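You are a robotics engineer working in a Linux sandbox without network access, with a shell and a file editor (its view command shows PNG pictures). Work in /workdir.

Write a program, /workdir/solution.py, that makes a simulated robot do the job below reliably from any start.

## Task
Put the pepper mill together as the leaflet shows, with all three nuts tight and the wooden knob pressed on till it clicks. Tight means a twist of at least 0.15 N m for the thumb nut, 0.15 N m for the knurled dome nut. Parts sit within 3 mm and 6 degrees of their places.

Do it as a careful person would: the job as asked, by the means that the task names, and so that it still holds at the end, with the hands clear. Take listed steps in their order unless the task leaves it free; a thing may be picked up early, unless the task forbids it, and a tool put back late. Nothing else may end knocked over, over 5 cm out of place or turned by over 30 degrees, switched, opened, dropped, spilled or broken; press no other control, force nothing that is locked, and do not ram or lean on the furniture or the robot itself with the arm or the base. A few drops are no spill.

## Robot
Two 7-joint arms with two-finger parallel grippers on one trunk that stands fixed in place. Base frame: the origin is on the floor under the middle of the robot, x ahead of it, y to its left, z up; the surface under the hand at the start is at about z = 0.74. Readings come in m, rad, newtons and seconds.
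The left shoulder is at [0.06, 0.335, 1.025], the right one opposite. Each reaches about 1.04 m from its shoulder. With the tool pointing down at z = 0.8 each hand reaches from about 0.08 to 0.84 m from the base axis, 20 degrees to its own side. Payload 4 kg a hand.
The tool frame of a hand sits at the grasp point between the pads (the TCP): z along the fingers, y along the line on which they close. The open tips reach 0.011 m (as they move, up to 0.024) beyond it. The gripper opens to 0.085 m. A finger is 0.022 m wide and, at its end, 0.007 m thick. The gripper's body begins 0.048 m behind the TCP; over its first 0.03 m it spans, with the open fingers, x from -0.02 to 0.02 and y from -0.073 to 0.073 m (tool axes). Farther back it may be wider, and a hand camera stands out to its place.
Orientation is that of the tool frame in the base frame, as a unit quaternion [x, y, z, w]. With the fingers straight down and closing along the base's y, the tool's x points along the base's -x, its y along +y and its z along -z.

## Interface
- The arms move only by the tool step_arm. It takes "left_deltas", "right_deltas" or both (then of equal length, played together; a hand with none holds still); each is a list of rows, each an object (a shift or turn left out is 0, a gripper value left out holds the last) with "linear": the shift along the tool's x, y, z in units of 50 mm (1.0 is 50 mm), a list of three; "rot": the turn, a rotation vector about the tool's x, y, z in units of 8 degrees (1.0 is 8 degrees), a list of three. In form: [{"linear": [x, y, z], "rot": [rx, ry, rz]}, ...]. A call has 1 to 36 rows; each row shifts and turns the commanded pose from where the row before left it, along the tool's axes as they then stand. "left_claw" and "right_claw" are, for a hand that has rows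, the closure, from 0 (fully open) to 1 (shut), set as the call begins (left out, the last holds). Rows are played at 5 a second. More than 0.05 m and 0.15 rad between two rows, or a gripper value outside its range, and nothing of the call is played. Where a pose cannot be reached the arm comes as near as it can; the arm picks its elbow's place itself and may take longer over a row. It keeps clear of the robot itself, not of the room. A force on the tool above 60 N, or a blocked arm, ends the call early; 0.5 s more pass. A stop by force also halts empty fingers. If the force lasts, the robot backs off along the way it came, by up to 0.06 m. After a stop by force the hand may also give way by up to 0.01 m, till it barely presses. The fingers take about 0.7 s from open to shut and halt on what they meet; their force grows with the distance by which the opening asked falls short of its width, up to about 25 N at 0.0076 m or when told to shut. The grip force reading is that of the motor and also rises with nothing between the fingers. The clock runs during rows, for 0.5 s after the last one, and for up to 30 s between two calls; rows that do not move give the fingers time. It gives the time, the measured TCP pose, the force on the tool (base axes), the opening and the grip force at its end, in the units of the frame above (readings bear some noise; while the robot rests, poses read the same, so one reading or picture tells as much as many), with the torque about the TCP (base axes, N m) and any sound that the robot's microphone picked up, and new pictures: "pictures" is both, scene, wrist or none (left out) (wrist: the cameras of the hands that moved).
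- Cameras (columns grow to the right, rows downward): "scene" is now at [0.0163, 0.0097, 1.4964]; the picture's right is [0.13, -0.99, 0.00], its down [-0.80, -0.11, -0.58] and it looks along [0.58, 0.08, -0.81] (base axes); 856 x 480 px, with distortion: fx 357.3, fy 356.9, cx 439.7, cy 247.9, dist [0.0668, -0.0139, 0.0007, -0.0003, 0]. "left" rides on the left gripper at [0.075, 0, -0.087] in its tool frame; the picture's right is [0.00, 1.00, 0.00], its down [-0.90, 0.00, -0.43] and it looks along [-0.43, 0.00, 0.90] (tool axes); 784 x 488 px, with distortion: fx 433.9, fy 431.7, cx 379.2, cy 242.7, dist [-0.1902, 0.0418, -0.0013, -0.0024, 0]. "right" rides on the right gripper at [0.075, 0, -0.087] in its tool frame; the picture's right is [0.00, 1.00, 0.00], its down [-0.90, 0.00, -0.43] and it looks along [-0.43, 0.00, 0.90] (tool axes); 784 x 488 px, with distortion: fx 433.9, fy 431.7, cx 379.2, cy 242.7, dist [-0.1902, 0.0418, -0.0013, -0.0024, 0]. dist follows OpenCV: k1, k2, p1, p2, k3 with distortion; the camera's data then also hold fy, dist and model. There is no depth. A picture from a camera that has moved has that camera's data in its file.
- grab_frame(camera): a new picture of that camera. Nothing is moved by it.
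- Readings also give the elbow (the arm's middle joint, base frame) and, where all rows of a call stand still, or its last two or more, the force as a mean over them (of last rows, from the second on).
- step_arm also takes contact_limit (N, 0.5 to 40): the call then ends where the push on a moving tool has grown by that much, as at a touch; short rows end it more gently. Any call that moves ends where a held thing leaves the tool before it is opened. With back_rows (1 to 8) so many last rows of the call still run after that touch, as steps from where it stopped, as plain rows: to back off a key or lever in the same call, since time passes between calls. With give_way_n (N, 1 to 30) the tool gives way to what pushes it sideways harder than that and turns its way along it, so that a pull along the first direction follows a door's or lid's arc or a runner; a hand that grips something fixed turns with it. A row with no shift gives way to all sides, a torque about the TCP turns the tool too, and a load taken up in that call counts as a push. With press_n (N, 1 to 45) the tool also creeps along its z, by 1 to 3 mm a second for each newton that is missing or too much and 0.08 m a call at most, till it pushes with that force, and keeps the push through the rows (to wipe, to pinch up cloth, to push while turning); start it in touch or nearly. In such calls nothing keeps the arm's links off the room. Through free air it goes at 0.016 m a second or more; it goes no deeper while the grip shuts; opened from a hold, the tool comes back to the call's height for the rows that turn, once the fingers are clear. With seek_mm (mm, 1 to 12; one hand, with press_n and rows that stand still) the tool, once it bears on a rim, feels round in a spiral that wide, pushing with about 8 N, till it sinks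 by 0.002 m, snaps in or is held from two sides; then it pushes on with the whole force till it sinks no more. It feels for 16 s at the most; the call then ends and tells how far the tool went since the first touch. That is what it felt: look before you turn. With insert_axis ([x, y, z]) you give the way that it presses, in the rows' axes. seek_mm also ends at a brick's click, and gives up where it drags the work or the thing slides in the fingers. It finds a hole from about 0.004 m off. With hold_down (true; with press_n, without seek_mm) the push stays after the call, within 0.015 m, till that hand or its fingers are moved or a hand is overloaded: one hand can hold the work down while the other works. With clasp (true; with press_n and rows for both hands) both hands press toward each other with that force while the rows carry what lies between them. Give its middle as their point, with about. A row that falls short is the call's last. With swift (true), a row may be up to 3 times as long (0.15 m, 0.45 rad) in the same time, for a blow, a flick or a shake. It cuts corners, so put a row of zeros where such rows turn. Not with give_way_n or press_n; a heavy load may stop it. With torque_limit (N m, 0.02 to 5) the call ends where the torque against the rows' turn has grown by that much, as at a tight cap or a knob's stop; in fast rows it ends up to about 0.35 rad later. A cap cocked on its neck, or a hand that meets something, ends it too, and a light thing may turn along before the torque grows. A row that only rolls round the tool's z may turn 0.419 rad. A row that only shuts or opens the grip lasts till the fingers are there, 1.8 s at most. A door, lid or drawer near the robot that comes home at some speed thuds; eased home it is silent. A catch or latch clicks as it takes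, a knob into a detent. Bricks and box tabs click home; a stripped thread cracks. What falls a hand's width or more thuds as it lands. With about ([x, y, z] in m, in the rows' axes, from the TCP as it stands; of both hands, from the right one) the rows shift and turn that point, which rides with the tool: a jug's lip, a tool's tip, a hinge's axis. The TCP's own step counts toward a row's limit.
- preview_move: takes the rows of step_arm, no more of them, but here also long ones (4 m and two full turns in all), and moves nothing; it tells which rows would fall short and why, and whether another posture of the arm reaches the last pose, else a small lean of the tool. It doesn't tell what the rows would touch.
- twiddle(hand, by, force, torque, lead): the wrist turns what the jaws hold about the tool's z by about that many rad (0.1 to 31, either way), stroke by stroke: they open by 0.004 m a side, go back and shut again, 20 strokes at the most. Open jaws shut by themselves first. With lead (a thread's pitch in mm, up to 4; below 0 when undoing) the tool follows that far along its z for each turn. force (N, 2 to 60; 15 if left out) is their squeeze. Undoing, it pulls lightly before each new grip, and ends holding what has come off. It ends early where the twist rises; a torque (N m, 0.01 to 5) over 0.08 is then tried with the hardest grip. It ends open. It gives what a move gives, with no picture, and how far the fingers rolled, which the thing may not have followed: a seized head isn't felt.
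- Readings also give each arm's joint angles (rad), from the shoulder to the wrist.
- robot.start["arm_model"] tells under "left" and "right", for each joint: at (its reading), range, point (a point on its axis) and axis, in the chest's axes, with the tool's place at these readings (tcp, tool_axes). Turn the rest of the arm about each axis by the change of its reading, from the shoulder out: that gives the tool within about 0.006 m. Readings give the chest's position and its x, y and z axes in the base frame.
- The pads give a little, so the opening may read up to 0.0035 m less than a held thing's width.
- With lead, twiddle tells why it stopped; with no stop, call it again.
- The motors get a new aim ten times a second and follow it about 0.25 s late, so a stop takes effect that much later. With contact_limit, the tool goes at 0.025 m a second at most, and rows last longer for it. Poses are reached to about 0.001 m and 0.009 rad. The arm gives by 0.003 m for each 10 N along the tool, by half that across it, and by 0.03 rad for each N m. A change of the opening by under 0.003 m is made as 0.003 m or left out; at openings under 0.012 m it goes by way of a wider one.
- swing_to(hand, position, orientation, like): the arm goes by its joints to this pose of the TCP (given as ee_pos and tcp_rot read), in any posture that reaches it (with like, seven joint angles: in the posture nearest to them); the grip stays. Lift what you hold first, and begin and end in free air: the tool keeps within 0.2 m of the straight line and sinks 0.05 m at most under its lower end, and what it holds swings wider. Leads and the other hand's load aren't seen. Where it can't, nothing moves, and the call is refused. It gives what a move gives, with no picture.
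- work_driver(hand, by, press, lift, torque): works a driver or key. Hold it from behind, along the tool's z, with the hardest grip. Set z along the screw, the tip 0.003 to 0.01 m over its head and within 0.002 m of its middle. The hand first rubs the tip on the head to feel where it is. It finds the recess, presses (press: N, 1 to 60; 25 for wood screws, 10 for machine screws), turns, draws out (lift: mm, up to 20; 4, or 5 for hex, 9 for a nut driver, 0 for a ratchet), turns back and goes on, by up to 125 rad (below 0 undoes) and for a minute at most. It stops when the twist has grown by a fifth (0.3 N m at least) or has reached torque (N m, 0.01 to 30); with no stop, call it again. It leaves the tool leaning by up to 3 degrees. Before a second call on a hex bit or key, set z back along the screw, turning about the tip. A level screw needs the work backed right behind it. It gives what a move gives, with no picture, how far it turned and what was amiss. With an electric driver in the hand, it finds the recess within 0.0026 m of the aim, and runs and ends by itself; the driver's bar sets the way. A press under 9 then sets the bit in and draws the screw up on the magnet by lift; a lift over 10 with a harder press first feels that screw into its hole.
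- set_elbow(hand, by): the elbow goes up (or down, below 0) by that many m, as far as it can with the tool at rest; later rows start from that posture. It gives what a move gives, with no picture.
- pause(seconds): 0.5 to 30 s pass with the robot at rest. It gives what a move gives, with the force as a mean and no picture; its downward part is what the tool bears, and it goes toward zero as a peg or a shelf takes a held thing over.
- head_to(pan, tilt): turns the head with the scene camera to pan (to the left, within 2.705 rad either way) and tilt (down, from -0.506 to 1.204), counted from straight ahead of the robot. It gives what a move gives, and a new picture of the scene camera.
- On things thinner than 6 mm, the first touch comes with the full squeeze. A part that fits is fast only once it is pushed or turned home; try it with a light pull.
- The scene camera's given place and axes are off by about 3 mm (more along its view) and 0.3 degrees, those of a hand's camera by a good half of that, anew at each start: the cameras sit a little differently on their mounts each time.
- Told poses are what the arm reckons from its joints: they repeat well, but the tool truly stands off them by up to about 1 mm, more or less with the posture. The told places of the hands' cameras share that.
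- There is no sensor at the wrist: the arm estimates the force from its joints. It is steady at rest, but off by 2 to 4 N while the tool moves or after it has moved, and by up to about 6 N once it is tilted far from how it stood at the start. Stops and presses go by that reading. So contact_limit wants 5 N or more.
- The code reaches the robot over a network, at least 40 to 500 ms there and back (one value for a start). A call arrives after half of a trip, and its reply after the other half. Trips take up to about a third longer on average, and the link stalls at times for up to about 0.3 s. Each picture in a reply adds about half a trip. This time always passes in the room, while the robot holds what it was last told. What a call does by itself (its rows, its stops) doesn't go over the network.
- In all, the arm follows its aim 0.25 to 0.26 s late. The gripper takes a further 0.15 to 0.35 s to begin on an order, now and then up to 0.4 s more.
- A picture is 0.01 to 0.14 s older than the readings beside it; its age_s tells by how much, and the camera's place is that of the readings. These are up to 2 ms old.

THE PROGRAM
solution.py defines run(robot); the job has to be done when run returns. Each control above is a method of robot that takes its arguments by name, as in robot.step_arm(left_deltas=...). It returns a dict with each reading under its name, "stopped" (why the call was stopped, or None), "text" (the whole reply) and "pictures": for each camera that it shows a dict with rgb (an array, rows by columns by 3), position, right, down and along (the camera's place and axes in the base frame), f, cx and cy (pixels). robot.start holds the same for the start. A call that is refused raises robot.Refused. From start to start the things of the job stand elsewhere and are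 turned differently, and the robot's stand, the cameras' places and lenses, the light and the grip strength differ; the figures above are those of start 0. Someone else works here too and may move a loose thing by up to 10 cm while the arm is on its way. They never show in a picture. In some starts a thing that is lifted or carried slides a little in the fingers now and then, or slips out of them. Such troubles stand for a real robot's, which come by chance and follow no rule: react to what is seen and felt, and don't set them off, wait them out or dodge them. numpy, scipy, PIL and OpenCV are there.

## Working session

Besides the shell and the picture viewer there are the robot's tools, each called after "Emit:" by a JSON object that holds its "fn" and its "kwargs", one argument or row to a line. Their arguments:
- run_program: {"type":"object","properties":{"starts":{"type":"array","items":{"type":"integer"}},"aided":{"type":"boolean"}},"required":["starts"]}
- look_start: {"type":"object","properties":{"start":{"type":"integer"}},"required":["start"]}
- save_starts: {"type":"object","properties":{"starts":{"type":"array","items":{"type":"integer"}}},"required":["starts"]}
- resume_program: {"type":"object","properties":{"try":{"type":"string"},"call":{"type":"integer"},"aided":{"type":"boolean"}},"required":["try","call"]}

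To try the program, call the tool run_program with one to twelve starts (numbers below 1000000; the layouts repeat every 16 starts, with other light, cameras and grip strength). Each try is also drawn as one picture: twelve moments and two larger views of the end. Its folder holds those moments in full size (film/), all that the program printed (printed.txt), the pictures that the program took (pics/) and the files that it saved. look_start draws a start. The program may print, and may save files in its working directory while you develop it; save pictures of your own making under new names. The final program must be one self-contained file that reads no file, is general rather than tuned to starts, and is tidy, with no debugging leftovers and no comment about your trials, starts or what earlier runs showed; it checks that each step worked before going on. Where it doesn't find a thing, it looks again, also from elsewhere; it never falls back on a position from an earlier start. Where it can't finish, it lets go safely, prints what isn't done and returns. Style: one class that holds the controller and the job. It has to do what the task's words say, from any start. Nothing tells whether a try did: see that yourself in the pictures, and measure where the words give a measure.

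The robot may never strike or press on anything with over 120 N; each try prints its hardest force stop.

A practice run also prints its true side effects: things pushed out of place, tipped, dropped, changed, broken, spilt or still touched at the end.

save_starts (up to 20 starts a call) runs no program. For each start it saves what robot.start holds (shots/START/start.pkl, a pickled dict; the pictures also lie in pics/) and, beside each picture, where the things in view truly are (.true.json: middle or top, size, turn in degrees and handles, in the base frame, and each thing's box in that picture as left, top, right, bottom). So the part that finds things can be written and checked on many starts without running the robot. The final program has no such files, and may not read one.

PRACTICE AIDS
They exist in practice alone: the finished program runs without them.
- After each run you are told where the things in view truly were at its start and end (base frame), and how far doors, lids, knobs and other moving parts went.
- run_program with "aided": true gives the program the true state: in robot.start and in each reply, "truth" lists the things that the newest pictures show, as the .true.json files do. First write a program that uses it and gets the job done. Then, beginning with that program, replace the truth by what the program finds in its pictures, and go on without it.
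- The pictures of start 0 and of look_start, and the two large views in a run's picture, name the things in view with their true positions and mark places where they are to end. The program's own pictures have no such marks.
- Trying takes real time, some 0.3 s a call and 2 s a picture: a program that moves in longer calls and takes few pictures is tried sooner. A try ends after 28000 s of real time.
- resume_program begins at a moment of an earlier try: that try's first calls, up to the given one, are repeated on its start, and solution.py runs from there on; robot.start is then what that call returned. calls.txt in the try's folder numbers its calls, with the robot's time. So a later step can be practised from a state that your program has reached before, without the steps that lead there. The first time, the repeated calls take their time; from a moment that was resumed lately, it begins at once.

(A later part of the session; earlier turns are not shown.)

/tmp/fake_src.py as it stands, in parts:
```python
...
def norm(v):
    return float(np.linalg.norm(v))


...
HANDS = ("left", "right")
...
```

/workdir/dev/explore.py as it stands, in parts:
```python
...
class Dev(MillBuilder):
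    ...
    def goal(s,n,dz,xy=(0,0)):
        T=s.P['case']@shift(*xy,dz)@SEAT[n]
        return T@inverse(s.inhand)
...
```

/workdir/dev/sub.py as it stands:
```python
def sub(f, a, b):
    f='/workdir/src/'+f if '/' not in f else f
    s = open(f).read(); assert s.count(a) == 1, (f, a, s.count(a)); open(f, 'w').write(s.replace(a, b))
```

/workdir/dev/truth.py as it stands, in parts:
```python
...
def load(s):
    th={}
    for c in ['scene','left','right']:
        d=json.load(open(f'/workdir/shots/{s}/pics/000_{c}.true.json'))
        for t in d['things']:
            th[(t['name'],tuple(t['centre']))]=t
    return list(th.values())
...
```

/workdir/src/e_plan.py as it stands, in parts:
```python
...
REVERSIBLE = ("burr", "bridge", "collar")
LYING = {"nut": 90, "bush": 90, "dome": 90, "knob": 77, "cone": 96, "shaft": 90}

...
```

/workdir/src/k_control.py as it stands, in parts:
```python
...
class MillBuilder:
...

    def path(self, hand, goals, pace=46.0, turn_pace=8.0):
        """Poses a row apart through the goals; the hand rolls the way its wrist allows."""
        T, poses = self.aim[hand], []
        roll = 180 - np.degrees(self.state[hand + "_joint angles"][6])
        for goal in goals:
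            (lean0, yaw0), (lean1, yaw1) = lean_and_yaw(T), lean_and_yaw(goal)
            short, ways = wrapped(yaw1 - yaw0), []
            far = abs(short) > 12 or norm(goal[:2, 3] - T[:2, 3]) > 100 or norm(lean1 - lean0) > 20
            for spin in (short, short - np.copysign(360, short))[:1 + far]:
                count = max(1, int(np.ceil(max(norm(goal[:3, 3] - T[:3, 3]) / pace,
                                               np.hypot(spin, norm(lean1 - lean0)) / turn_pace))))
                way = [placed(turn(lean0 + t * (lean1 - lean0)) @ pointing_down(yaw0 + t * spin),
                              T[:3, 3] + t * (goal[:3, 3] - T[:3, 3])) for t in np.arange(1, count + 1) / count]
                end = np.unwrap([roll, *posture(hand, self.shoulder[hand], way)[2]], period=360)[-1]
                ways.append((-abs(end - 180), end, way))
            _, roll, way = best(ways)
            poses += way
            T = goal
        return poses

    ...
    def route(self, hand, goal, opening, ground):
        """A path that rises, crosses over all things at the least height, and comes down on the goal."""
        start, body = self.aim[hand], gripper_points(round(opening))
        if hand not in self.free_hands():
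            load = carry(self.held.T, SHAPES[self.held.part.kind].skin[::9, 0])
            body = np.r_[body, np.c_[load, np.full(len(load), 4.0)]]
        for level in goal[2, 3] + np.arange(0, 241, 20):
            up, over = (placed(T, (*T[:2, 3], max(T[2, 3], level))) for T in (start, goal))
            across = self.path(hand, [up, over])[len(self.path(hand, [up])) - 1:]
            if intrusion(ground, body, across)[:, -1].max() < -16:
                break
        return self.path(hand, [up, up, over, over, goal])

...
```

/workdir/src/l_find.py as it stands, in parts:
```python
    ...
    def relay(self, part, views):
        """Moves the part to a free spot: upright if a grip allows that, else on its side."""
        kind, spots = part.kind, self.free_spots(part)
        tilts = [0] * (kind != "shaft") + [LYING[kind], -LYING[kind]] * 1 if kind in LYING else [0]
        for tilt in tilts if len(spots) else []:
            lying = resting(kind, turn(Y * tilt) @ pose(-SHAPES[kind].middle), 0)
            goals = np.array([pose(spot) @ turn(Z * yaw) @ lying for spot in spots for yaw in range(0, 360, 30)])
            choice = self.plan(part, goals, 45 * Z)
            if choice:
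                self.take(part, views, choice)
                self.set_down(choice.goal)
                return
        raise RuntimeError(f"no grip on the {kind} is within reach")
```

```bash
cd /workdir && cat dev/build.sh dev/py dev/rec.py dev/trace.py dev/fake.py dev/lib.py dev/truth.py dev/sub.py
```

```text
#!/bin/bash
# usage: build.sh [checkpoint.pkl] -> dev solution with recorder;  build.sh final -> clean solution
cd /workdir
if [ "$1" = final ]; then cat src/[a-z]_*.py | grep -v '#D$' > solution.py
else
cat src/[a-y]_*.py dev/rec.py > solution.py
if [ -n "$1" ]; then n=$(basename $1 .pkl | cut -d_ -f2); echo "_CK={'n':int('$n'),'vars':_pickle.loads(__import__('base64').b64decode('$(base64 -w0 $1)'))}" >> solution.py; else echo "_CK=None" >> solution.py; fi
cat dev/trace.py >> solution.py
fi
python3 -c "import ast;ast.parse(open('solution.py').read())"; wc -l solution.py; date
#!/bin/bash
cd /workdir/dev; PYTHONPATH=/workdir/dev:$PYTHONPATH exec python3 "$@"


import pickle as _pickle, time as _time, sys as _sys
class _Recorder:
    def __init__(s, robot):
        s._r = robot; s.start = robot.start; s.Refused = robot.Refused; s.n = 0; s.st = dict(robot.start); s.t0 = _time.time()
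        s.log = open('log.txt', 'w'); s._save(robot.start, 'start')
    def _save(s, o, who):
        for c, p in (o.get('pictures') or {}).items():
            q = {k: v for k, v in p.items() if k != 'rgb'}; q['png'] = cv2.imencode('.png', p['rgb'], [16, 3])[1]
            _pickle.dump({'pic': q, 'truth': o.get('truth'), 'who': who, 'st': {k: v for k, v in s.st.items() if k not in ('pictures', 'text', 'truth')}}, open(f'v{s.n:03d}{c[0]}.pkl', 'wb'))
    def __getattr__(s, name):
        def call(**k):
            f = _sys._getframe(1); who = []
            while f and len(who) < 7 and f.f_code.co_name != 'run': who.append(f.f_code.co_name); f = f.f_back
            who = '<'.join(w for w in who if w not in ('play', 'go', 'look', '<lambda>', '<listcomp>', '<genexpr>'))
            s.n += 1
            try: o = getattr(s._r, name)(**k)
            except Exception as e:
                print(s.n, name, who, 'REFUSED', e, file=s.log, flush=True); raise
            s.st.update(o); s._save(o, who)
            args = {a: (len(b) if a.endswith('deltas') else round(b, 3) if isinstance(b, float) else b) for a, b in k.items()}
            hs = [h for h in ('left', 'right') if h + '_deltas' in k or k.get('hand') == h]
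            known = ('ee_pos', 'tcp_rot', 'force', 'moment', 'finger_gap', 'joint angles', 'elbow', 'chest position', 'chest axes', 'head pan, tilt', 'time')
            extra = [l for l in o.get('text', '').split('\n') if not l.split(':')[0].endswith(known) and 'allow a turn' not in l] if name != 'grab_frame' else []
            print(s.n, f"t={s.st['time']} w={_time.time() - s.t0:.0f}", name, who, args, *[f"{h[0]}:{np.round(np.array(s.st[h + '_ee_pos']) * 1000, 1).tolist()} F{s.st[h + '_force']} g{s.st[h + '_finger_gap'] * 1000:.1f}/{s.st[h + '_gripper_force']} q67={s.st[h + '_joint angles'][5:]}" for h in hs], 'STOP ' + str(o['stopped']) if o.get('stopped') else '', *extra, file=s.log, flush=True)
            return o
        return call
np.set_printoptions(precision=1,suppress=True,linewidth=200)
class Dev(MillBuilder):
    finished=None
    def say(s,*a): print('   #',*[f'{x:.2f}' if isinstance(x,float) else x for x in a],file=s.robot.log,flush=True)
    def where(s,kind,T): return f"{carry(T,SHAPES[kind].middle)} T{angle(T[:3,2],Z):.0f} y{bearing(T[:3,0]):.0f}"
    def told(s,T):
        l,y=lean_and_yaw(T); return f"{T[:3,3]} lean {norm(l):.0f} yaw {y:.0f}"
    def checkpoint(s,tag):
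        _pickle.dump({k:v for k,v in vars(s).items() if k not in('robot','state')},open(f'ck_{s.robot.n:03d}.pkl','wb')); s.say('CHECKPOINT',tag,s.robot.n,f'cpu {_time.process_time():.0f}')
    def trace_trouble(s,name,e):
        s.say('TROUBLE',name,e); print(s.robot.n,'TROUBLE',name,str(e)[:150]); s.checkpoint('trouble')
    def trace_gauge(s,name,views,things,poses,supports,names):
        C=poses[0]; d=inverse(things[0][1])@C; out=[f'case {supports[0]:.2f} d{d[:3,3]} {bearing(d[:3,0]):.1f}']
        for n,th,T,u in zip(names+['HELD'],things[1:],poses[1:],supports[1:]):
            l=inverse(C)@T; out.append(f'| {n} {u:.2f} {l[:3,3]} lean{turn_vector(swing(Z,l[:3,2]))[:2]} y{bearing(l[:3,0]):.1f}'+(f' d{carry(inverse(th[1]@th[2]),carry(T,th[2][:3,3]))}' if n=='HELD' else ''))
        s.say('gauge',name,*out)
        _pickle.dump({'name':name,'names':names,'fitted':list(s.fitted),'held':s.held.part.kind if s.held else None,'ns':[v.n for v in views],'cams':[v.T for v in views],'mount':s.mount,'before':[t[1:] for t in things],'poses':poses,'screens':[(k,T) for k,T in s.fixtures if k in('leaflet','holder')]},open(f'g{s.robot.n:03d}.pkl','wb'))
def run(robot):
    r=robot if hasattr(robot,'fake') else _Recorder(robot)
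    if _CK:
        d=Dev.__new__(Dev); vars(d).update(_CK['vars']); d.robot=r; d.state=dict(robot.start); r.n=_CK['n']
    else: d=Dev(r); d.finished=[]
    d.build(); print('wall',round(_time.time()-r.t0),'cpu',round(_time.process_time()),'calls',r.n,'done',len(d.finished))
"""offline stand-in for the robot: ray-cast pictures, kinematic contacts. Only for catching program errors."""
import sys, os, glob, pickle, time, traceback
import truth as TR
for f in sorted(glob.glob('/workdir/src/[a-y]_*.py')): pass
src=''.join(open(f).read() for f in sorted(glob.glob('/workdir/src/[a-y]_*.py')))+open('/workdir/dev/rec.py').read()+'_CK=None\n'+open('/workdir/dev/trace.py').read()
open('/tmp/fake_src.py','w').write(src); exec(compile(src,'/tmp/fake_src.py','exec'))
NAMES={'pepper mill case':'case','mill drawer':'drawer','square outer burr':'burr','mill shaft':'shaft','cone burr':'cone','copper hopper':'hopper','mill bridge':'bridge','brass bush':'bush','steel collar':'collar','mill crank':'crank','thumb nut':'nut','knurled dome nut':'dome','wooden crank knob':'knob'}
def layout(n):
    ts=TR.load(n); out=[]; g=lambda nm:[t for t in ts if t['name']==nm]
    sh=g('mill shaft')[0]; S=shift(*np.array(sh['centre'][:2])*1000,BOARD)@turn(Z*sh['yaw']); B=S@inverse(HOLDER_PLACE)
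    rb=g('ribbed white board')[0]; R=shift(*np.array(rb['centre'][:2])*1000,TABLE)@turn(Z*rb['yaw'])
    fx=[('board',B),('board',R),('holder',S),('peg',B@PEG_PLACE),*[('rib',R@p) for p in RIB_PLACES]]
    for t in ts:
        k=NAMES.get(t['name'])
        if not k: continue
        c=np.array(t['centre'])*1000; ax=Y
        if t['tilt']:
            b=min((B,R),key=lambda T:norm(T[:2,3]-c[:2])); l=carry(inverse(b),c); o=b[:3,:3]@((X*np.sign(l[0])) if abs(l[0])>abs(l[1]) else Y*np.sign(l[1])); ax=np.cross(Z,o)
        T=pose(c)@turn(ax*t['tilt'])@turn(Z*t['yaw'])@pose(-SHAPES[k].middle)
        if not t['tilt']: T=placed(T,(*T[:2,3],round(t['foot_top_z'][0]*1000)))
        out.append(SimpleNamespace(kind=k,T=T))
    C=[t for t in out if t.kind=='case'][0].T
    far=max(carry(t.T,SHAPES[t.kind].skin[:,0])[:,0].max() for t in out if abs(t.T[1,3]-50)<215)
    fx.append(('leaflet',shift(max(far+25,C[0,3]+170),20,TABLE)@turn(-Z*90)))
    return fx,out
def cast(s,o,d):
    best=np.full(len(d),np.inf)
    with np.errstate(all='ignore'):
        for cx,cy,r0,z0,r1,z1 in s.bands:
            sl=(r1-r0)/(z1-z0); px,py,pz=o[0]-cx,o[1]-cy,o[2]; r=r0+sl*(pz-z0); dr=sl*d[:,2]
            a=d[:,0]**2+d[:,1]**2-dr*dr; b=px*d[:,0]+py*d[:,1]-r*dr; c=px*px+py*py-r*r; root=np.sqrt(b*b-a*c)
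            for t in((-b-root)/a,(-b+root)/a):
                z=pz+t*d[:,2]; ok=(t>5)&((z-z0)*(z-z1)<=0)&(t<best); best[ok]=t[ok]
        for h in s.hulls:
            rate=d@h[:,:3].T+1e-12; t=(h[:,3]-h[:,:3]@o)/rate
            en=np.where(rate<0,t,0).max(1); le=np.where(rate>0,t,1e9).min(1); ok=(en<le)&(en>5)&(en<best); best[ok]=en[ok]
    return best
class Fake:
    fake=True
    class Refused(Exception): pass
    def __init__(s,n,events=()):
        s.start=pickle.load(open(f'/workdir/shots/{n}/start.pkl','rb')); s.fx,s.things=layout(n); s.n=0; s.t=0; s.t0=time.time(); s.log=sys.stdout; s.events=dict(events)
        s.C=[t for t in s.things if t.kind=='case'][0]
        s.T={h:pose(np.array(s.start[h+'_ee_pos'])*1000,Rotation.from_quat(s.start[h+'_tcp_rot']).as_matrix()) for h in HANDS}
        s.g={h:85. for h in HANDS}; s.held={}; s.roll={h:36. for h in HANDS}; s.rng=np.random.default_rng(n)
        s.sh={h:np.array([60,335*SIDE[h],1025.]) for h in HANDS}; s.pic=s.start['pictures']['left']; p=s.pic
        px=np.stack(np.meshgrid(np.arange(784.),np.arange(488.)),-1).reshape(-1,1,2)
        fl=cv2.undistortPointsIter((px-(p['cx'],p['cy']))/(p['f'],p['fy']),np.eye(3),np.array(p['dist']),None,None,(3,30,1e-7))[:,0]
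        s.rays=np.c_[fl,np.ones(len(fl))].reshape(488,784,3)
        s.cam=inverse(s.T['left'])@make_view(p).told
    def reply(s,stopped=None,**k):
        s.n+=1; o={'stopped':stopped,'text':'','time':s.t,'pictures':{},**k}
        for h in HANDS:
            o.update({h+'_ee_pos':s.T[h][:3,3]/1000,h+'_tcp_rot':Rotation.from_matrix(s.T[h][:3,:3]).as_quat(),h+'_finger_gap':s.g[h]/1000,h+'_gripper_force':30. if h in s.held else 0,h+'_force':[0,0,0],h+'_joint angles':[0]*6+[np.radians(180-s.roll[h])]})
        return o
    def pause(s,seconds): s.t+=seconds; return s.reply()
    def grab_frame(s,camera):
        E=s.T[camera]@s.cam; o=E[:3,3]; d=s.rays@E[:3,:3].T; p=s.pic
        v=SimpleNamespace(T=E,focal=np.array([p['f'],p['fy']]),centre=np.array([p['cx'],p['cy']]),dist=np.array(p['dist']))
        depth=np.where(d[...,2]<-.02,(TABLE-o[2])/np.minimum(d[...,2],-.02),3000.); col=np.zeros((488,784,3)); col[:]=(0,0,0)
        items=[(SHAPES[k],T,PAINTS[PAINT_OF.get(k,'white')][0]) for k,T in s.fx+[(t.kind,t.T) for t in s.things]]+[(gripper(s.g[h]),s.T[h],(-.16,-.26,-1.8)) for h in HANDS]
        for sh,T,c in items:
            P=carry(T,sh.skin[::5,0]); P=P[(P-o)@E[:3,2]>15]
            if not len(P): continue
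            q=project(v,P); lo=np.clip(q.min(0)-14,0,(784,488)).astype(int); hi=np.clip(q.max(0)+14,0,(784,488)).astype(int)
            if (hi<=lo).any(): continue
            w=np.s_[lo[1]:hi[1],lo[0]:hi[0]]; t=cast(sh,carry(inverse(T),o),d[w].reshape(-1,3)@T[:3,:3]).reshape(depth[w].shape)
            m=t<depth[w]; depth[w][m]=t[m]; col[w][m]=c
        P=d*depth[...,None]; nrm=unit(np.cross(np.gradient(P,axis=0),np.gradient(P,axis=1)))
        shade=0.55+0.45*np.abs(nrm@unit([-.3,.25,1]))
        G=np.log(150*shade)+col[...,2]; rgb=np.exp(np.dstack([G+.16+col[...,0],G,G-.25-col[...,1]]))
        rgb=np.clip(cv2.GaussianBlur(rgb,(0,0),.6)+s.rng.normal(0,1.5,rgb.shape),0,255).astype(np.uint8); cv2.imwrite(f'f{s.n+1:03d}.jpg',rgb[...,::-1])
        s.t+=.2; return s.reply(pictures={camera:{**p,'rgb':rgb,'position':o/1000,'right':E[:3,0],'down':E[:3,1],'along':E[:3,2]}})
    def claw(s,h,want):
        if h in s.held:
            if want>s.g[h]+1: del s.held[h]; s.g[h]=want
            return
        if want<s.g[h]:
            pad=carry(s.T[h],Z*(tip_reach(want)-5))
            for t in s.things:
                if t.kind=='case': continue
                l=carry(inverse(s.T[h])@t.T,SHAPES[t.kind].skin[:,0]); w=GRIPS[t.kind][0]
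                if t.kind=='crank' and norm(pad-carry(t.T,(78,0,20)))<12 and want<6: s.g[h]=6; s.held[h]=(SimpleNamespace(kind='pin',T=None),np.eye(4)); return
                m=(abs(l[:,0])<11)&(l[:,2]<tip_reach(w)-1)&(l[:,2]>-10)&(abs(l[:,1])<s.g[h]/2)
                if m.sum()>8 and want<w and np.ptp(l[m,1])>w-6:
                    A=inverse(s.T[h])@t.T
                    if t.kind not in PERIOD and t.kind!='hopper': A=A@turn(Z*(bearing(A[1,:2])-90))
                    elif t.kind=='hopper': A=A@turn(Z*(bearing(carry(inverse(t.T),pad))+90))
                    elif t.kind=='burr' and abs(A[1,1])<.7: A=A@turn(Z*90)
                    B=squeezed(t.kind,A)@inverse(A)@inverse(s.T[h])@t.T
                    s.held[h]=(t,B); t.T=s.T[h]@B; s.g[h]=w; print('      grip',t.kind); return
        s.g[h]=want
    def stop_z(s,t):
        l=inverse(s.C.T)@t.T
        if norm(l[:2,3])>100 or t.kind=='drawer': return carry(t.T,SHAPES[t.kind].skin[:,0])[:,2].min()-(TABLE if t.kind!='shaft' else BOARD)
        st=min([v for v in STEPS.values() if v.kind==t.kind],key=lambda v:norm(v.seat[:2,3]-l[:2,3]))
        off=norm(st.seat[:2,3]-l[:2,3]); z={'nut':130,'dome':154.4,'knob':152 if not s.events.get('clicked') else 147.6}.get(t.kind,st.seat[2,3])
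        if off>2.2 or s.events.get('stick')==t.kind: z=st.ledges[0]
        return l[2,3]-z
    def step_arm(s,**k):
        hs=[h for h in HANDS if h+'_deltas' in k]; n=len(k[hs[0]+'_deltas']); assert 1<=n<=36 and all(len(k[h+'_deltas'])==n for h in hs); extra={}
        for h in hs:
            for r in k[h+'_deltas']: assert norm(r['linear'])<=1 and norm(r['rot'])*8<=8.59,r
            if h+'_claw' in k: s.claw(h,85*(1-k[h+'_claw']))
        ground=terrain(np.concatenate([carry(T,SHAPES[kk].skin[:,0]) for kk,T in s.fx+[(t.kind,t.T) for t in s.things if not any(t is x[0] for x in s.held.values())]]))
        warn=set(); stopped=None; s.t+=.5
        for i in range(n):
            s.t+=max(.2,max(norm(k[h+'_deltas'][i]['linear'])*2 for h in hs)*('contact_limit' in k))
            for h in hs:
                r=k[h+'_deltas'][i]; old=s.T[h]; s.T[h]=T=old@pose(np.array(r['linear'])*50)@turn(np.array(r['rot'])*8)
                st,b,ro=posture(h,s.sh[h],T); s.roll[h]+=wrapped(ro-s.roll[h])
                if st>733 or b>117 or abs(s.roll[h]-180)>175: warn.add(f'{h} reach '+('stretch' if st>733 else 'bend' if b>117 else 'roll'))
                if norm(T[:3,3]-old[:3,3])>16 and intrusion(ground,gripper_points(round(s.g[h]))*(1,1,1,0),[T])[0,0]>0: warn.add(f'{h} COLLIDES')
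                if h in s.held and s.held[h][0].kind!='pin':
                    t,B=s.held[h]; t.T=T@B; d=s.stop_z(t)
                    if t.kind=='knob' and k.get('contact_limit',0)>=20 and d<0 and not s.events.get('clicked'): s.events['clicked']=True; extra['heard']='click'; d=s.stop_z(t)
                    if d<0 and T[2,3]<old[2,3]: s.T[h]=moved(T,-Z*d); t.T=s.T[h]@B; stopped='force'; warn|={'UNGUARDED'} if 'contact_limit' not in k else set()
                    if s.events.get('drop')==t.kind and T[2,3]>850 and norm(T[:2,3]-old[:2,3])>10:
                        del s.events['drop'],s.held[h]; s.g[h]=0; stopped='left the tool'; t.T=resting(t.kind,shift(400,T[1,3]+30,0)@turn(Z*40)@turn(Y*s.events['tilt']),TABLE)
                elif s.g[h]<1:
                    D=[t for t in s.things if t.kind=='drawer'][0]; l=carry(inverse(D.T),T[:3,3])
                    if abs(l[0])<15 and l[2]<45 and -30.5<l[1]<-15: D.T=D.T@shift(y=l[1]+30.5)
                if s.events.get('move') and h not in s.held:
                    t=[t for t in s.things if t.kind==s.events['move']][0]
                    if norm(T[:3,3]-t.T[:3,3])<(90 if t.kind!='case' else 300): t.T=moved(t.T,s.events['by']); del s.events['move']; print('      MOVED')
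            if len(hs)==2 or i==n-1:
                a,b=(carry(s.T[h],gripper_points(round(s.g[h]))[::6,:3]) for h in HANDS)
                if cKDTree(a).query(b)[0].min()<18: warn.add('HANDS NEAR')
            if stopped: break
        if warn: print('   !!',s.n+1,*warn,'<'.join(f.name for f in traceback.extract_stack()[-2:-8:-1]))
        return s.reply(stopped,**extra)
    def twiddle(s,hand,**k):
        s.t+=60; t=min([t for t in s.things if t.kind in('nut','dome')],key=lambda t:norm(t.T[:3,3]-s.T[hand][:3,3])); l=inverse(s.C.T)@t.T
        print('      twiddle off',carry(inverse(t.T),s.T[hand][:3,3])); d=min(2.5,l[2,3]-(122.8 if t.kind=='nut' else 147.6)); t.T=moved(t.T,-Z*d); s.T[hand]=moved(s.T[hand],-Z*d); s.g[hand]=36
        return s.reply('the twist at the wrist rose to the torque asked for' if d<2.5 else None,**{'fingers rolled':d*6.3})
_like=likeness
def likeness(tones,kind): return _like(tones,'collar' if kind=='dome' else kind)
def _cal(s,hand,views):
    tones=np.concatenate([table_tones(v) for v in views]); s.tint[hand]=np.median(tones[tones[:,1]>np.percentile(tones[:,1],45)],0)[:2]
    for v in views: balance(v,s.tint[hand])
Dev.calibrate=_cal
def oracle(r):
    def survey(s):
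        s.surveys+=1; s.case=r.C.T.copy(); s.fixtures=r.fx; s.tint={h:np.array([.155,.24]) for h in HANDS}
        s.loose=[SimpleNamespace(kind=t.kind,T=t.T.copy()) for t in r.things if t.kind!='case' and not any(norm(t.T[:3,3]-(s.case@T)[:3,3])<10 for T in s.fitted.values()) and not any(t is x[0] for x in r.held.values())]
    Dev.survey=survey
def blind(r):
    oracle(r); near=lambda k,T:min([t for t in r.things if t.kind==k],key=lambda t:norm(t.T[:3,3]-T[:3,3]))
    Dev.look=lambda s,h,screens=():SimpleNamespace()
    Dev.match=lambda s,v,p:near(p.kind,p.T).T.copy(); Dev.recheck=lambda *a:None; Dev.sight=lambda *a:None; Dev.find_case=lambda s:None
    def gauge(s,hand,name):
        if s.held: s.check_grip(); return s.carried()
        t=near(STEPS[name].kind,s.case@s.fitted[name]); s.fitted[name]=placed(s.fitted[name],(inverse(s.case)@t.T)[:3,3]); return s.fitted[name]
    Dev.gauge=gauge
if __name__=='__main__':
    for n in sys.argv[2].split(','):
        os.makedirs(f'/tmp/fake{n}',exist_ok=True); os.chdir(f'/tmp/fake{n}'); r=Fake(int(n),eval(sys.argv[3]) if len(sys.argv)>3 else {}); print('=== layout',n)
        {'blind':blind,'oracle':oracle,'full':lambda r:0}[sys.argv[1]](r); run(r); print('sim time',round(r.t))
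        print(' | '.join(f"{t.kind} {(inverse(r.C.T)@t.T)[:3,3]}" for t in r.things))
import glob,pickle,sys,time,json
for f in sorted(glob.glob('/workdir/src/[a-y]_*.py')): exec(compile(open(f).read(),f,'exec'))
from meas import L,tile
np.set_printoptions(precision=2,suppress=True,linewidth=200)
NAMES={'pepper mill case':'case','mill drawer':'drawer','square outer burr':'burr','mill shaft':'shaft','cone burr':'cone','copper hopper':'hopper','mill bridge':'bridge','brass bush':'bush','steel collar':'collar','mill crank':'crank','thumb nut':'nut','knurled dome nut':'dome','wooden crank knob':'knob'}
MID={'case':(0,5,67.5),'drawer':(0,44.5,17),'burr':(0,0,15),'shaft':(0,0,54.5),'cone':(0,0,21),'hopper':(0,0,20),'bridge':(0,0,4),'bush':(0,0,8.5),'collar':(0,0,4),'crank':(37.5,0,13),'nut':(0,0,7),'dome':(0,0,9.5),'knob':(0,0,17)}
def tpose(t):
    k=NAMES[t['name']]; return pose(np.array(t['centre'])*1000)@turn(Z*t['yaw'])@pose(-np.array(MID[k],float))
def toolT(st,h): return pose(np.array(st[h+'_ee_pos'])*1000,Rotation.from_quat(st[h+'_tcp_rot']).as_matrix())
def loadview(f,h=None,corr=np.eye(4)):
    a=L(f); v=make_view(a['pic'],corr); v.raw=a['pic']['rgb']; v.truth=a.get('truth'); v.st=a['st']
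    v.screens=[(gripper(a['st'][k+'_finger_gap']*1000),toolT(a['st'],k)) for k in('left','right')]
    return v
def overlay(v,things,size=420,pad=12,screens=(),gamma=0.7,box=None,dots=True):
    pts=[]
    for k,(s,T) in enumerate(things):
        p,w=outline(v,s,T,[*screens,*things[:k],*things[k+1:]])
        if len(p):
            px,n=in_picture(v,T,s.edges[p]); o,c=nearest_edges(v,px,n,2.0); pts.append(np.c_[px,o,c])
    pts=np.concatenate(pts) if pts else np.array([[392,244,0,0.]])
    lo,hi=(pts[:,:2].min(0)-pad,pts[:,:2].max(0)+pad) if box is None else (np.array(box[:2]),np.array(box[2:]))
    k=size/max(hi-lo); c=(lo+hi)/2; wh=np.ceil((hi-lo)*k).astype(int)
    M=np.array([[-k,0,wh[0]/2+k*c[0]],[0,-k,wh[1]/2+k*c[1]]])
    im=cv2.warpAffine((255*(v.raw/255.)**gamma).astype(np.uint8),M,tuple(wh),flags=cv2.INTER_CUBIC)
    for x,y,o,cl in pts if dots else []:
        q=M@[x,y,1]; cv2.circle(im,(int(q[0]*16),int(q[1]*16)),16,(0,255,0) if abs(o)<0.8 and cl>0.3 else (255,0,255) if cl>0.3 else (0,120,255),-1,cv2.LINE_AA,4)
    return im
def label(im,t):
    cv2.putText(im,t,(2,12),0,0.45,(0,0,0),3); cv2.putText(im,t,(2,12),0,0.45,(255,255,0),1); return im
def show(T): return f"p{T[:3,3]} tilt {angle(T[:3,2],Z):.1f} yaw {bearing(T[:3,0]):.1f}"

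def startview(s,h):
    st=pickle.load(open(f'/workdir/shots/{s}/start.pkl','rb')); v=make_view(st['pictures'][h]); v.raw=st['pictures'][h]['rgb']; v.st=st; return v
class Off(MillBuilder):
    """offline: a recorded run"""
    def __init__(s,d):
        s.d=d; s.files=sorted(glob.glob(d+'/v[0-9]*.pkl')); s.mount={h:np.eye(4) for h in HANDS}; s.cache={}
        s.cal={}
        for h in HANDS:
            vs=[s.view(f) for f in s.files if f[-5]==h[0]][:3]; s.cal[h]=s.calibrate(h,vs)
    def view(s,f):
        if f not in s.cache:
            if len(s.cache)>30: s.cache.clear()
            a=L(f); s.state=a['st']; cam={'l':'left','r':'right','s':'scene'}[f[-5]]
            v=s.view_of(cam,a['pic']); v.raw=a['pic']['rgb']; v.truth=a['truth']; v.st=a['st']; v.who=a['who']; v.n=int(f[-8:-5]); s.cache[f]=v
        return s.cache[f]
    def at(s,n,c=''):
        return s.view([f for f in s.files if int(f[-8:-5])==n and c in f[-5]][0])
    def pairs(s):
        ls=[l.split() for l in open(s.d+'/printed.txt') if l[0].isdigit()]
        for a,b in zip(ls[::2],ls[1::2]):
            vs=[s.at(int(a[0])),s.at(int(b[0]))]
            c=on_level(vs[0],vs[0].centre,755)[0]
            t=min([t for t in vs[0].truth if NAMES.get(t['name'])==a[2]],key=lambda t:norm(np.array(t['centre'])*1000-c))
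            yield a[2],vs,t
import json
def load(s):
    th={}
    for c in ['scene','left','right']:
        d=json.load(open(f'/workdir/shots/{s}/pics/000_{c}.true.json'))
        for t in d['things']:
            th[(t['name'],tuple(t['centre']))]=t
    return list(th.values())
if __name__=='__main__':
    by={}
    for s in range(16):
        for t in load(s): by.setdefault(t['name'],[]).append((s,t))
    for n,l in by.items():
        print(n,l[0][1]['size'],{k for s,t in l for k in t}-{'name','centre','size','yaw','tilt','foot_top_z','box'})
        print('   ',' | '.join(f"{s}:{t['centre'][0]:.2f},{t['centre'][1]:.2f},{t['centre'][2]:.3f} y{t['yaw']:.0f}"+(f" T{t['tilt']}" if t['tilt'] else '') for s,t in l))
def sub(f, a, b):
    f='/workdir/src/'+f if '/' not in f else f
    s = open(f).read(); assert s.count(a) == 1, (f, a, s.count(a)); open(f, 'w').write(s.replace(a, b))
```

```bash
cd /workdir && export OMP_NUM_THREADS=1 OPENBLAS_NUM_THREADS=1 && (time dev/py fake.py blind 1,2,3,4,5,6,7 > /tmp/b1.txt 2>&1 &  time dev/py fake.py blind 8,9,10,11,12,13,14,15 > /tmp/b2.txt 2>&1; wait); grep -hE '===|!!|TROUBLE|Not done|Error|sim time|wall|None' /tmp/b1.txt /tmp/b2.txt | cut -c1-200
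```

```text
=== layout 1
   !! 1 right reach roll play<travel<park<study<inspect<find
   !! 269 right reach stretch play<travel<bring<fit<assemble<persist
   # press 12 [ 78.   -0.  193.8] None
wall 30 cpu 30 calls 320 done 13
sim time 1350
=== layout 2
   !! 100 left reach stretch play<travel<bring<fit<assemble<persist
   # press 12 [ 78.    0.  193.8] None
wall 25 cpu 55 calls 319 done 13
sim time 1331
=== layout 3
   # press 12 [ 78.    0.  193.8] None
wall 22 cpu 76 calls 317 done 13
sim time 1322
=== layout 4
   # press 12 [ 78.    0.  193.8] None
wall 25 cpu 101 calls 316 done 13
sim time 1326
=== layout 5
   # press 12 [ 89.1   0.  191.6] None
wall 30 cpu 130 calls 331 done 13
sim time 1354
=== layout 6
   !! 296 left reach stretch play<travel<park<study<inspect<find
   # press 12 [ 78.    0.  193.8] None
wall 24 cpu 154 calls 319 done 13
sim time 1352
=== layout 7
   !! 3 right reach roll play<travel<study<inspect<clear_lane<assemble
   # press 12 [ 78.    0.  193.8] None
wall 21 cpu 176 calls 334 done 13
sim time 1363
=== layout 8
   !! 191 left reach stretch play<travel<park<study<inspect<find
   !! 294 left reach stretch play<travel<park<study<inspect<find
   # press 12 [ 84.1  -1.6 192.9] None
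wall 31 cpu 31 calls 317 done 13
sim time 1331
=== layout 9
   !! 1 right reach roll play<travel<park<study<inspect<find
   !! 10 right reach roll play<travel<watch<fit<assemble<persist
   !! 302 right reach stretch play<travel<bring<fit<assemble<persist
   # press 12 [ 78.    0.  193.8] None
wall 24 cpu 55 calls 317 done 13
sim time 1329
=== layout 10
   # press 12 [ 78.    0.  193.8] None
wall 25 cpu 80 calls 319 done 13
sim time 1349
=== layout 11
   !! 1 right reach roll play<travel<park<study<inspect<clear_lane
   !! 23 right reach roll play<travel<watch<fit<assemble<persist
   !! 308 left reach stretch play<travel<park<study<inspect<find
   # press 12 [ 95.9   4.8 184.5] None
wall 27 cpu 107 calls 331 done 13
sim time 1362
=== layout 12
    {'blind':blind,'oracle':oracle,'full':lambda r:0}[sys.argv[1]](r); run(r); print('sim time',round(r.t))
    d.build(); print('wall',round(_time.time()-r.t0),'cpu',round(_time.process_time()),'calls',r.n,'done',len(d.finished))
    self.travel({hand: goal}, None if opening is None else {hand: opening})
AssertionError: {'linear': [0.23037859453003193, -0.5287957041188497, 0.024849609179449318], 'rot': [-0.06826955907181896, -0.5102474570106841, -0.9483634631755815]}
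real	2m15.848s
user	2m11.538s
sys	0m1.653s

real	2m58.279s
user	2m53.938s
sys	0m1.906s
```

```bash
cd /workdir && python3 - <<'E'
import pickle
s=pickle.load(open('shots/0/start.pkl','rb'))
for h in('left','right'): print(h,s['arm_model'][h]['range'])
E
cat > /tmp/e.py <<'E'
from sub import sub
sub('/workdir/dev/fake.py',"""else 'roll'))
""","""else 'roll')); bad.append((h[0],i,T[:3,3].round().tolist(),round(float(st)),round(float(b)),round(float(s.roll[h]))))
""")
sub('/workdir/dev/fake.py',"warn=set(); stopped=None;","warn=set(); bad=[]; p0={h:s.T[h][:3,3].round().tolist() for h in hs}; stopped=None;")
sub('/workdir/dev/fake.py',"traceback.extract_stack()[-2:-8:-1]))","traceback.extract_stack()[-2:-8:-1]),p0,bad[:1],len(bad),bad[-1:],'->',{h:(s.T[h][:3,3].round().tolist(),round(float(s.roll[h]))) for h in hs})")
E
dev/py /tmp/e.py; export OMP_NUM_THREADS=1 OPENBLAS_NUM_THREADS=1;  (dev/py fake.py blind 1,2 > /tmp/b1.txt 2>&1 &  dev/py fake.py blind 8,9 > /tmp/b2.txt 2>&1; wait); grep -hE '===|!!|TROUBLE|Not done|Error' /tmp/b1.txt /tmp/b2.txt | cut -c1-330; grep -h ' plan ' /tmp/b1.txt | cut -c1-200
```

```text
left [[-3.05433, 3.05433], [-2.19911, 2.19911], [-3.05433, 3.05433], [0.03491, 2.53073], [-3.05433, 3.05433], [-2.04204, 2.04204], [-3.05433, 3.05433]]
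right [[-3.05433, 3.05433], [-2.19911, 2.19911], [-3.05433, 3.05433], [0.03491, 2.53073], [-3.05433, 3.05433], [-2.04204, 2.04204], [-3.05433, 3.05433]]
=== layout 1
   !! 1 right reach roll play<travel<park<study<inspect<find {'right': [439.0, -320.0, 1108.0]} [('r', 0, [439.0, -320.0, 1108.0], 545, 86, 2)] 2 [('r', 1, [439.0, -320.0, 1108.0], 545, 86, 2)] -> {'right': ([357.0, -485.0, 1045.0], 240)}
   !! 269 right reach stretch play<travel<bring<fit<assemble<persist {'right': [752.0, -381.0, 806.0]} [('r', 3, [752.0, -381.0, 966.0], 737, 110, 163)] 2 [('r', 4, [752.0, -381.0, 966.0], 737, 110, 163)] -> {'right': ([552.0, -29.0, 946.0], 278)}
=== layout 2
   !! 100 left reach stretch play<travel<bring<fit<assemble<persist {'left': [822.0, 305.0, 830.0]} [('l', 5, [822.0, 305.0, 1063.0], 737, 97, 71)] 2 [('l', 6, [822.0, 305.0, 1063.0], 737, 97, 71)] -> {'left': ([529.0, 9.0, 963.0], 165)}
=== layout 8
   !! 191 left reach stretch play<travel<park<study<inspect<find {'left': [666.0, 11.0, 918.0]} [('l', 1, [666.0, 11.0, 999.0], 744, 112, 298)] 3 [('l', 3, [666.0, 11.0, 1040.0], 760, 115, 298)] -> {'left': ([350.0, 500.0, 1040.0], 260)}
   !! 294 left reach stretch play<travel<park<study<inspect<find {'left': [666.0, 61.0, 943.0]} [('l', 2, [666.0, 61.0, 1040.0], 740, 116, 294)] 2 [('l', 3, [666.0, 61.0, 1040.0], 740, 116, 294)] -> {'left': ([350.0, 500.0, 1040.0], 260)}
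=== layout 9
   !! 1 right reach roll play<travel<park<study<inspect<find {'right': [498.0, -336.0, 1010.0]} [('r', 0, [498.0, -336.0, 1040.0], 544, 76, -1)] 13 [('r', 12, [350.0, -500.0, 1040.0], 465, 72, -100)] -> {'right': ([350.0, -500.0, 1040.0], -100)}
   !! 10 right reach roll play<travel<watch<fit<assemble<persist {'right': [350.0, -500.0, 1040.0]} [('r', 0, [350.0, -500.0, 1040.0], 465, 72, -100)] 14 [('r', 13, [393.0, -381.0, 989.0], 440, 66, 3)] -> {'right': ([473.0, -164.0, 894.0], 173)}
   !! 302 right reach stretch play<travel<bring<fit<assemble<persist {'right': [744.0, -410.0, 830.0]} [('r', 3, [744.0, -410.0, 981.0], 738, 111, 262)] 2 [('r', 4, [744.0, -410.0, 981.0], 738, 111, 262)] -> {'right': ([570.0, -56.0, 961.0], 301)}
   # plan drawer left 0.28 [488.6 288.5 789.6] lean 0 yaw 160 grip [24.   3.2 41.6] goal [ 404.3 -121.2  791.6] lean 0 yaw 114
   # plan burr right 0.87 [506.  116.5 786.5] lean 17 yaw 144 grip [ 0.   0.  40.6] goal [552.4 -29.  838.6] lean 0 yaw 114
   # plan shaft left 0.36 [680.  160.  834.6] lean 0 yaw -90 grip [ 0.   0.  86.6] goal [552.4 -29.  876.6] lean 0 yaw 114
   # plan cone right 1.52 [327.  122.  795.5] lean 0 yaw -122 grip [ 0.   0.  55.5] goal [552.4 -29.  859.5] lean 0 yaw 114
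   # plan hopper left 1.59 [679.4 341.8 806.4] lean 9 yaw -86 grip [  0.  -45.3  51.7] goal [579.1   7.6 866.3] lean 20 yaw 144
   # plan bridge right 0.84 [ 687.  -348.   778.2] lean 0 yaw -90 grip [ 0.   0.  22.2] goal [552.4 -29.  877. ] lean 0 yaw 114
   # plan nut left 0.52 [ 396.  -200.   766.2] lean 0 yaw -10 grip [ 0.   0.  26.2] goal [532.1  16.6 889. ] lean 0 yaw -81
   # plan nut right 0.17 [ 536.  -263.   774.2] lean 0 yaw 63 grip [ 0.   0.  26.2] goal [572.8 -74.7 889. ] lean 0 yaw 114
   # plan bush right 1.03 [ 644.  -175.   773.5] lean 0 yaw -133 grip [ 0.   0.  33.5] goal [552.4 -29.  888.3] lean 0 yaw 114
   # plan collar right 1.01 [ 575.  -350.   773.9] lean 0 yaw 180 grip [ 0.   0.  25.9] goal [552.4 -29.  897.5] lean 0 yaw 114
   # plan crank right 1.32 [ 635.  -308.5  782.8] lean 0 yaw 90 grip [ 4.   0.  26.8] goal [554.1 -32.7 906.4] lean 0 yaw 114
   # plan dome right 1.52 [ 752.  -381.   766.2] lean 0 yaw -167 grip [ 0.   0.  26.2] goal [552.4 -29.  913.8] lean 0 yaw 114
   # plan knob right 0.12 [ 484.  -415.   789.8] lean 0 yaw -130 grip [ 0.   0.  41.8] goal [ 584.2 -100.3  929.4] lean 0 yaw 114
   # plan drawer left 0.15 [538.8 508.  782.8] lean 6 yaw -169 grip [-24.    3.2  41.6] goal [396.8  33.4 791.6] lean 0 yaw -85
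   # plan burr left 0.48 [464.  150.  780.6] lean 0 yaw 123 grip [ 0.   0.  40.6] goal [571.   24.6 838.6] lean 0 yaw -85
   # plan shaft left 0.09 [677.  232.  834.6] lean 0 yaw -90 grip [ 0.   0.  86.6] goal [571.   24.6 876.6] lean 0 yaw -85
   # plan cone left 1.22 [638.  316.  803.5] lean 0 yaw -61 grip [ 0.   0.  55.5] goal [571.   24.6 859.5] lean 0 yaw -85
   # plan hopper left 1.54 [821.9 305.3 790.2] lean 20 yaw 70 grip [  0.  -44.8  50.2] goal [528.9   9.2 864.8] lean 20 yaw 110
   # plan bridge right 0.84 [ 687.  -298.   778.2] lean 0 yaw -90 grip [ 0.   0.  22.2] goal [571.   24.6 877. ] lean 0 yaw 95
   # plan nut right 0.49 [ 526.  -412.   774.2] lean 0 yaw -146 grip [ 0.   0.  26.2] goal [566.7  74.4 889. ] lean 0 yaw 95
   # plan nut left 0.52 [ 358.  -260.   766.2] lean 0 yaw -6 grip [ 0.   0.  26.2] goal [575.4 -25.2 889. ] lean 0 yaw -85
   # plan bush right 1.10 [ 638.  -209.   781.5] lean 0 yaw -117 grip [ 0.   0.  33.5] goal [571.   24.6 888.3] lean 0 yaw 95
   # plan collar right 1.01 [ 575.  -300.   773.9] lean 0 yaw 180 grip [ 0.   0.  25.9] goal [571.   24.6 897.5] lean 0 yaw 95
   # plan crank right 1.34 [ 635.  -258.5  782.8] lean 0 yaw 90 grip [ 4.   0.  26.8] goal [571.4  20.6 906.4] lean 0 yaw 95
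   # plan dome right 0.59 [ 615.  -418.   774.2] lean 0 yaw 90 grip [ 0.   0.  26.2] goal [571.   24.6 913.8] lean 0 yaw 95
   # plan knob right 0.13 [ 567.  -218.   789.8] lean 0 yaw 100 grip [ 0.   0.  41.8] goal [577.8 -53.1 929.4] lean 0 yaw 95
```

```bash
cd /workdir && cat > /tmp/e.py <<'E'
from sub import sub
sub('/workdir/dev/fake.py',"s.roll={h:36. for h in HANDS}","s.roll={h:180-np.degrees(s.start[h+'_joint angles'][6]) for h in HANDS}")
sub('k_control.py',"""                count = max(1, int(np.ceil(max(norm(goal[:3, 3] - T[:3, 3]) / pace,
                                               np.hypot(spin, norm(lean1 - lean0)) / turn_pace))))
""","""                count = 1 + int(max(norm(goal[:3, 3] - T[:3, 3]) / pace, (abs(spin) + norm(lean1 - lean0)) / turn_pace))
""")
sub('k_control.py',"pace=46.0, turn_pace=8.0","pace=48.0, turn_pace=8.5")
sub('k_control.py',"for level in goal[2, 3] + np.arange(0, 241, 20):","for level in np.arange(min(start[2, 3], goal[2, 3]), goal[2, 3] + 250, 20):")
sub('l_find.py',"""        tilts = [0] * (kind != "shaft") + [LYING[kind], -LYING[kind]] * 1 if kind in LYING else [0]
        for tilt in tilts if len(spots) else []:
""","""        if not len(spots):
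            raise RuntimeError(f"there is no room to set the {kind} down")
        for tilt in PUT_DOWN.get(kind, (0,)):
""")
sub('e_plan.py',"""LYING = {"nut": 90, "bush": 90, "dome": 90, "knob": 77, "cone": 96, "shaft": 90}""",
"""
# The tilts at which a part may be set down, in order of choice, where it is not only upright.
PUT_DOWN = {"nut": (0, 90), "bush": (0, 90), "dome": (0, 90), "knob": (0, 77), "cone": (0, 96), "shaft": (90,)}""")
E
dev/py /tmp/e.py; export OMP_NUM_THREADS=1 OPENBLAS_NUM_THREADS=1;  (dev/py fake.py blind 1,2,11,12 > /tmp/b1.txt 2>&1 &  dev/py fake.py blind 8,13,14,15 > /tmp/b2.txt 2>&1; wait); grep -hE '===|!!|TROUBLE|Not done|Error|sim time' /tmp/b1.txt /tmp/b2.txt | cut -c1-330; grep -hE ' plan |===' /tmp/b1.txt /tmp/b2.txt | awk '/===/ || $5>1.6' | cut -c1-200
```

```text
=== layout 1
   !! 1 right reach roll play<travel<park<study<inspect<find {'right': [439.0, -320.0, 1108.0]} [('r', 0, [439.0, -320.0, 1108.0], 545, 86, 2)] 2 [('r', 1, [439.0, -320.0, 1108.0], 545, 86, 2)] -> {'right': ([353.0, -495.0, 1042.0], 253)}
   !! 269 right reach stretch play<travel<bring<fit<assemble<persist {'right': [752.0, -381.0, 806.0]} [('r', 3, [752.0, -381.0, 966.0], 737, 110, 163)] 2 [('r', 4, [752.0, -381.0, 966.0], 737, 110, 163)] -> {'right': ([552.0, -29.0, 946.0], 278)}
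sim time 1340
=== layout 2
sim time 1324
=== layout 11
sim time 1353
=== layout 12
sim time 1323
=== layout 8
sim time 1330
=== layout 13
sim time 1309
=== layout 14
sim time 1320
=== layout 15
sim time 1352
=== layout 1
=== layout 2
=== layout 11
   # plan burr left 2.70 [851.4 255.7 783.5] lean 30 yaw -46 grip [-3.8  0.  43.5] goal [610.1 -36.1 841.5] lean 30 yaw -104
   # plan bridge right 1.75 [ 737.  -348.   778.2] lean 0 yaw -90 grip [ 0.   0.  22.2] goal [609.1 -39.8 877. ] lean 0 yaw 76
   # plan knob right 3.02 [ 537.5 -199.3  773.2] lean 21 yaw -95 grip [18.5  0.  32.5] goal [ 590.6 -134.   920.1] lean 60 yaw -89
=== layout 12
   # plan nut right 1.81 [ 640.7 -440.4  769.7] lean 35 yaw 85 grip [ 6.4  0.  28.4] goal [525.   -7.6 891.2] lean 15 yaw 90
   # plan dome right 3.04 [ 666.4 -170.   776.2] lean 23 yaw -118 grip [11.2  0.  28.5] goal [525.   24.8 916.1] lean 15 yaw -90
   # plan knob left 3.16 [ 440.5 -361.5  772.7] lean 47 yaw -170 grip [-16.5   0.   39. ] goal [525.  -25.5 926.6] lean 30 yaw -90
=== layout 8
   # plan burr left 2.01 [765.8 493.1 782.7] lean 15 yaw 173 grip [ 1.2  0.  42.7] goal [666.   62.2 840.7] lean 15 yaw 90
   # plan bridge right 4.40 [ 782.7 -252.4  782.1] lean 31 yaw 87 grip [-4.4  4.3 26.1] goal [661.7  56.6 880.9] lean 31 yaw 87
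   # plan nut right 1.79 [ 620.7 -326.9  776.9] lean 30 yaw 60 grip [-4.6  0.  28.9] goal [664.8 106.6 891.7] lean 30 yaw 75
   # plan bush right 2.48 [ 548.5 -269.3  775.4] lean 15 yaw 168 grip [-1.6  0.  35.4] goal [665.2  59.6 890.2] lean 15 yaw 60
   # plan collar right 2.97 [ 675.  -245.9  775.2] lean 30 yaw -90 grip [-4.1  0.  27.2] goal [664.9  57.  898.8] lean 30 yaw 75
   # plan crank right 2.87 [ 735.  -213.1  784. ] lean 30 yaw 90 grip [ 8.6 -0.  28. ] goal [666.   52.4 907.6] lean 30 yaw 90
   # plan dome left 1.78 [ 446.9 -226.7  768.1] lean 15 yaw -126 grip [-1.6  0.  28.1] goal [666.   62.6 915.7] lean 15 yaw -90
=== layout 13
   # plan hopper left 1.73 [372.7 146.1 786. ] lean 20 yaw -7 grip [  0.  -43.2  46. ] goal [494.2 -22.3 860.6] lean 20 yaw -104
   # plan bush right 1.68 [ 378.4 -423.9  769.6] lean 15 yaw 112 grip [-6.4  0.  29.6] goal [534.6 -39.  884.4] lean 15 yaw 76
   # plan dome right 1.76 [ 755.6 -315.6  768.3] lean 15 yaw 176 grip [ 6.4  0.  28.3] goal [532.9 -27.3 915.9] lean 15 yaw 121
=== layout 14
   # plan bridge right 3.51 [ 674.6 -216.2  780.6] lean 15 yaw 93 grip [-11.2   0.   24.6] goal [514.8  99.1 879.4] lean 15 yaw 99
   # plan bush right 3.39 [560.1 -73.  772.6] lean 21 yaw 96 grip [-17.5   0.   24.7] goal [515.8  92.9 879.5] lean 45 yaw 99
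=== layout 15
   # plan hopper left 1.78 [848.6 370.8 790.2] lean 20 yaw 98 grip [  0.  -44.8  50.2] goal [534.2  57.9 864.8] lean 20 yaw 102
   # plan bridge right 2.27 [ 737.  -254.4  780.4] lean 15 yaw 90 grip [-6.4  0.  24.4] goal [577.7  60.9 879.2] lean 15 yaw 87
   # plan crank right 1.70 [ 685.  -208.5  782.8] lean 0 yaw 90 grip [ 4.   0.  26.8] goal [577.8  63.3 906.4] lean 0 yaw 87
   # plan dome right 2.01 [ 641.2 -383.3  774.8] lean 15 yaw -109 grip [-6.4  0.  29.8] goal [577.7  60.9 917.4] lean 15 yaw 87
```

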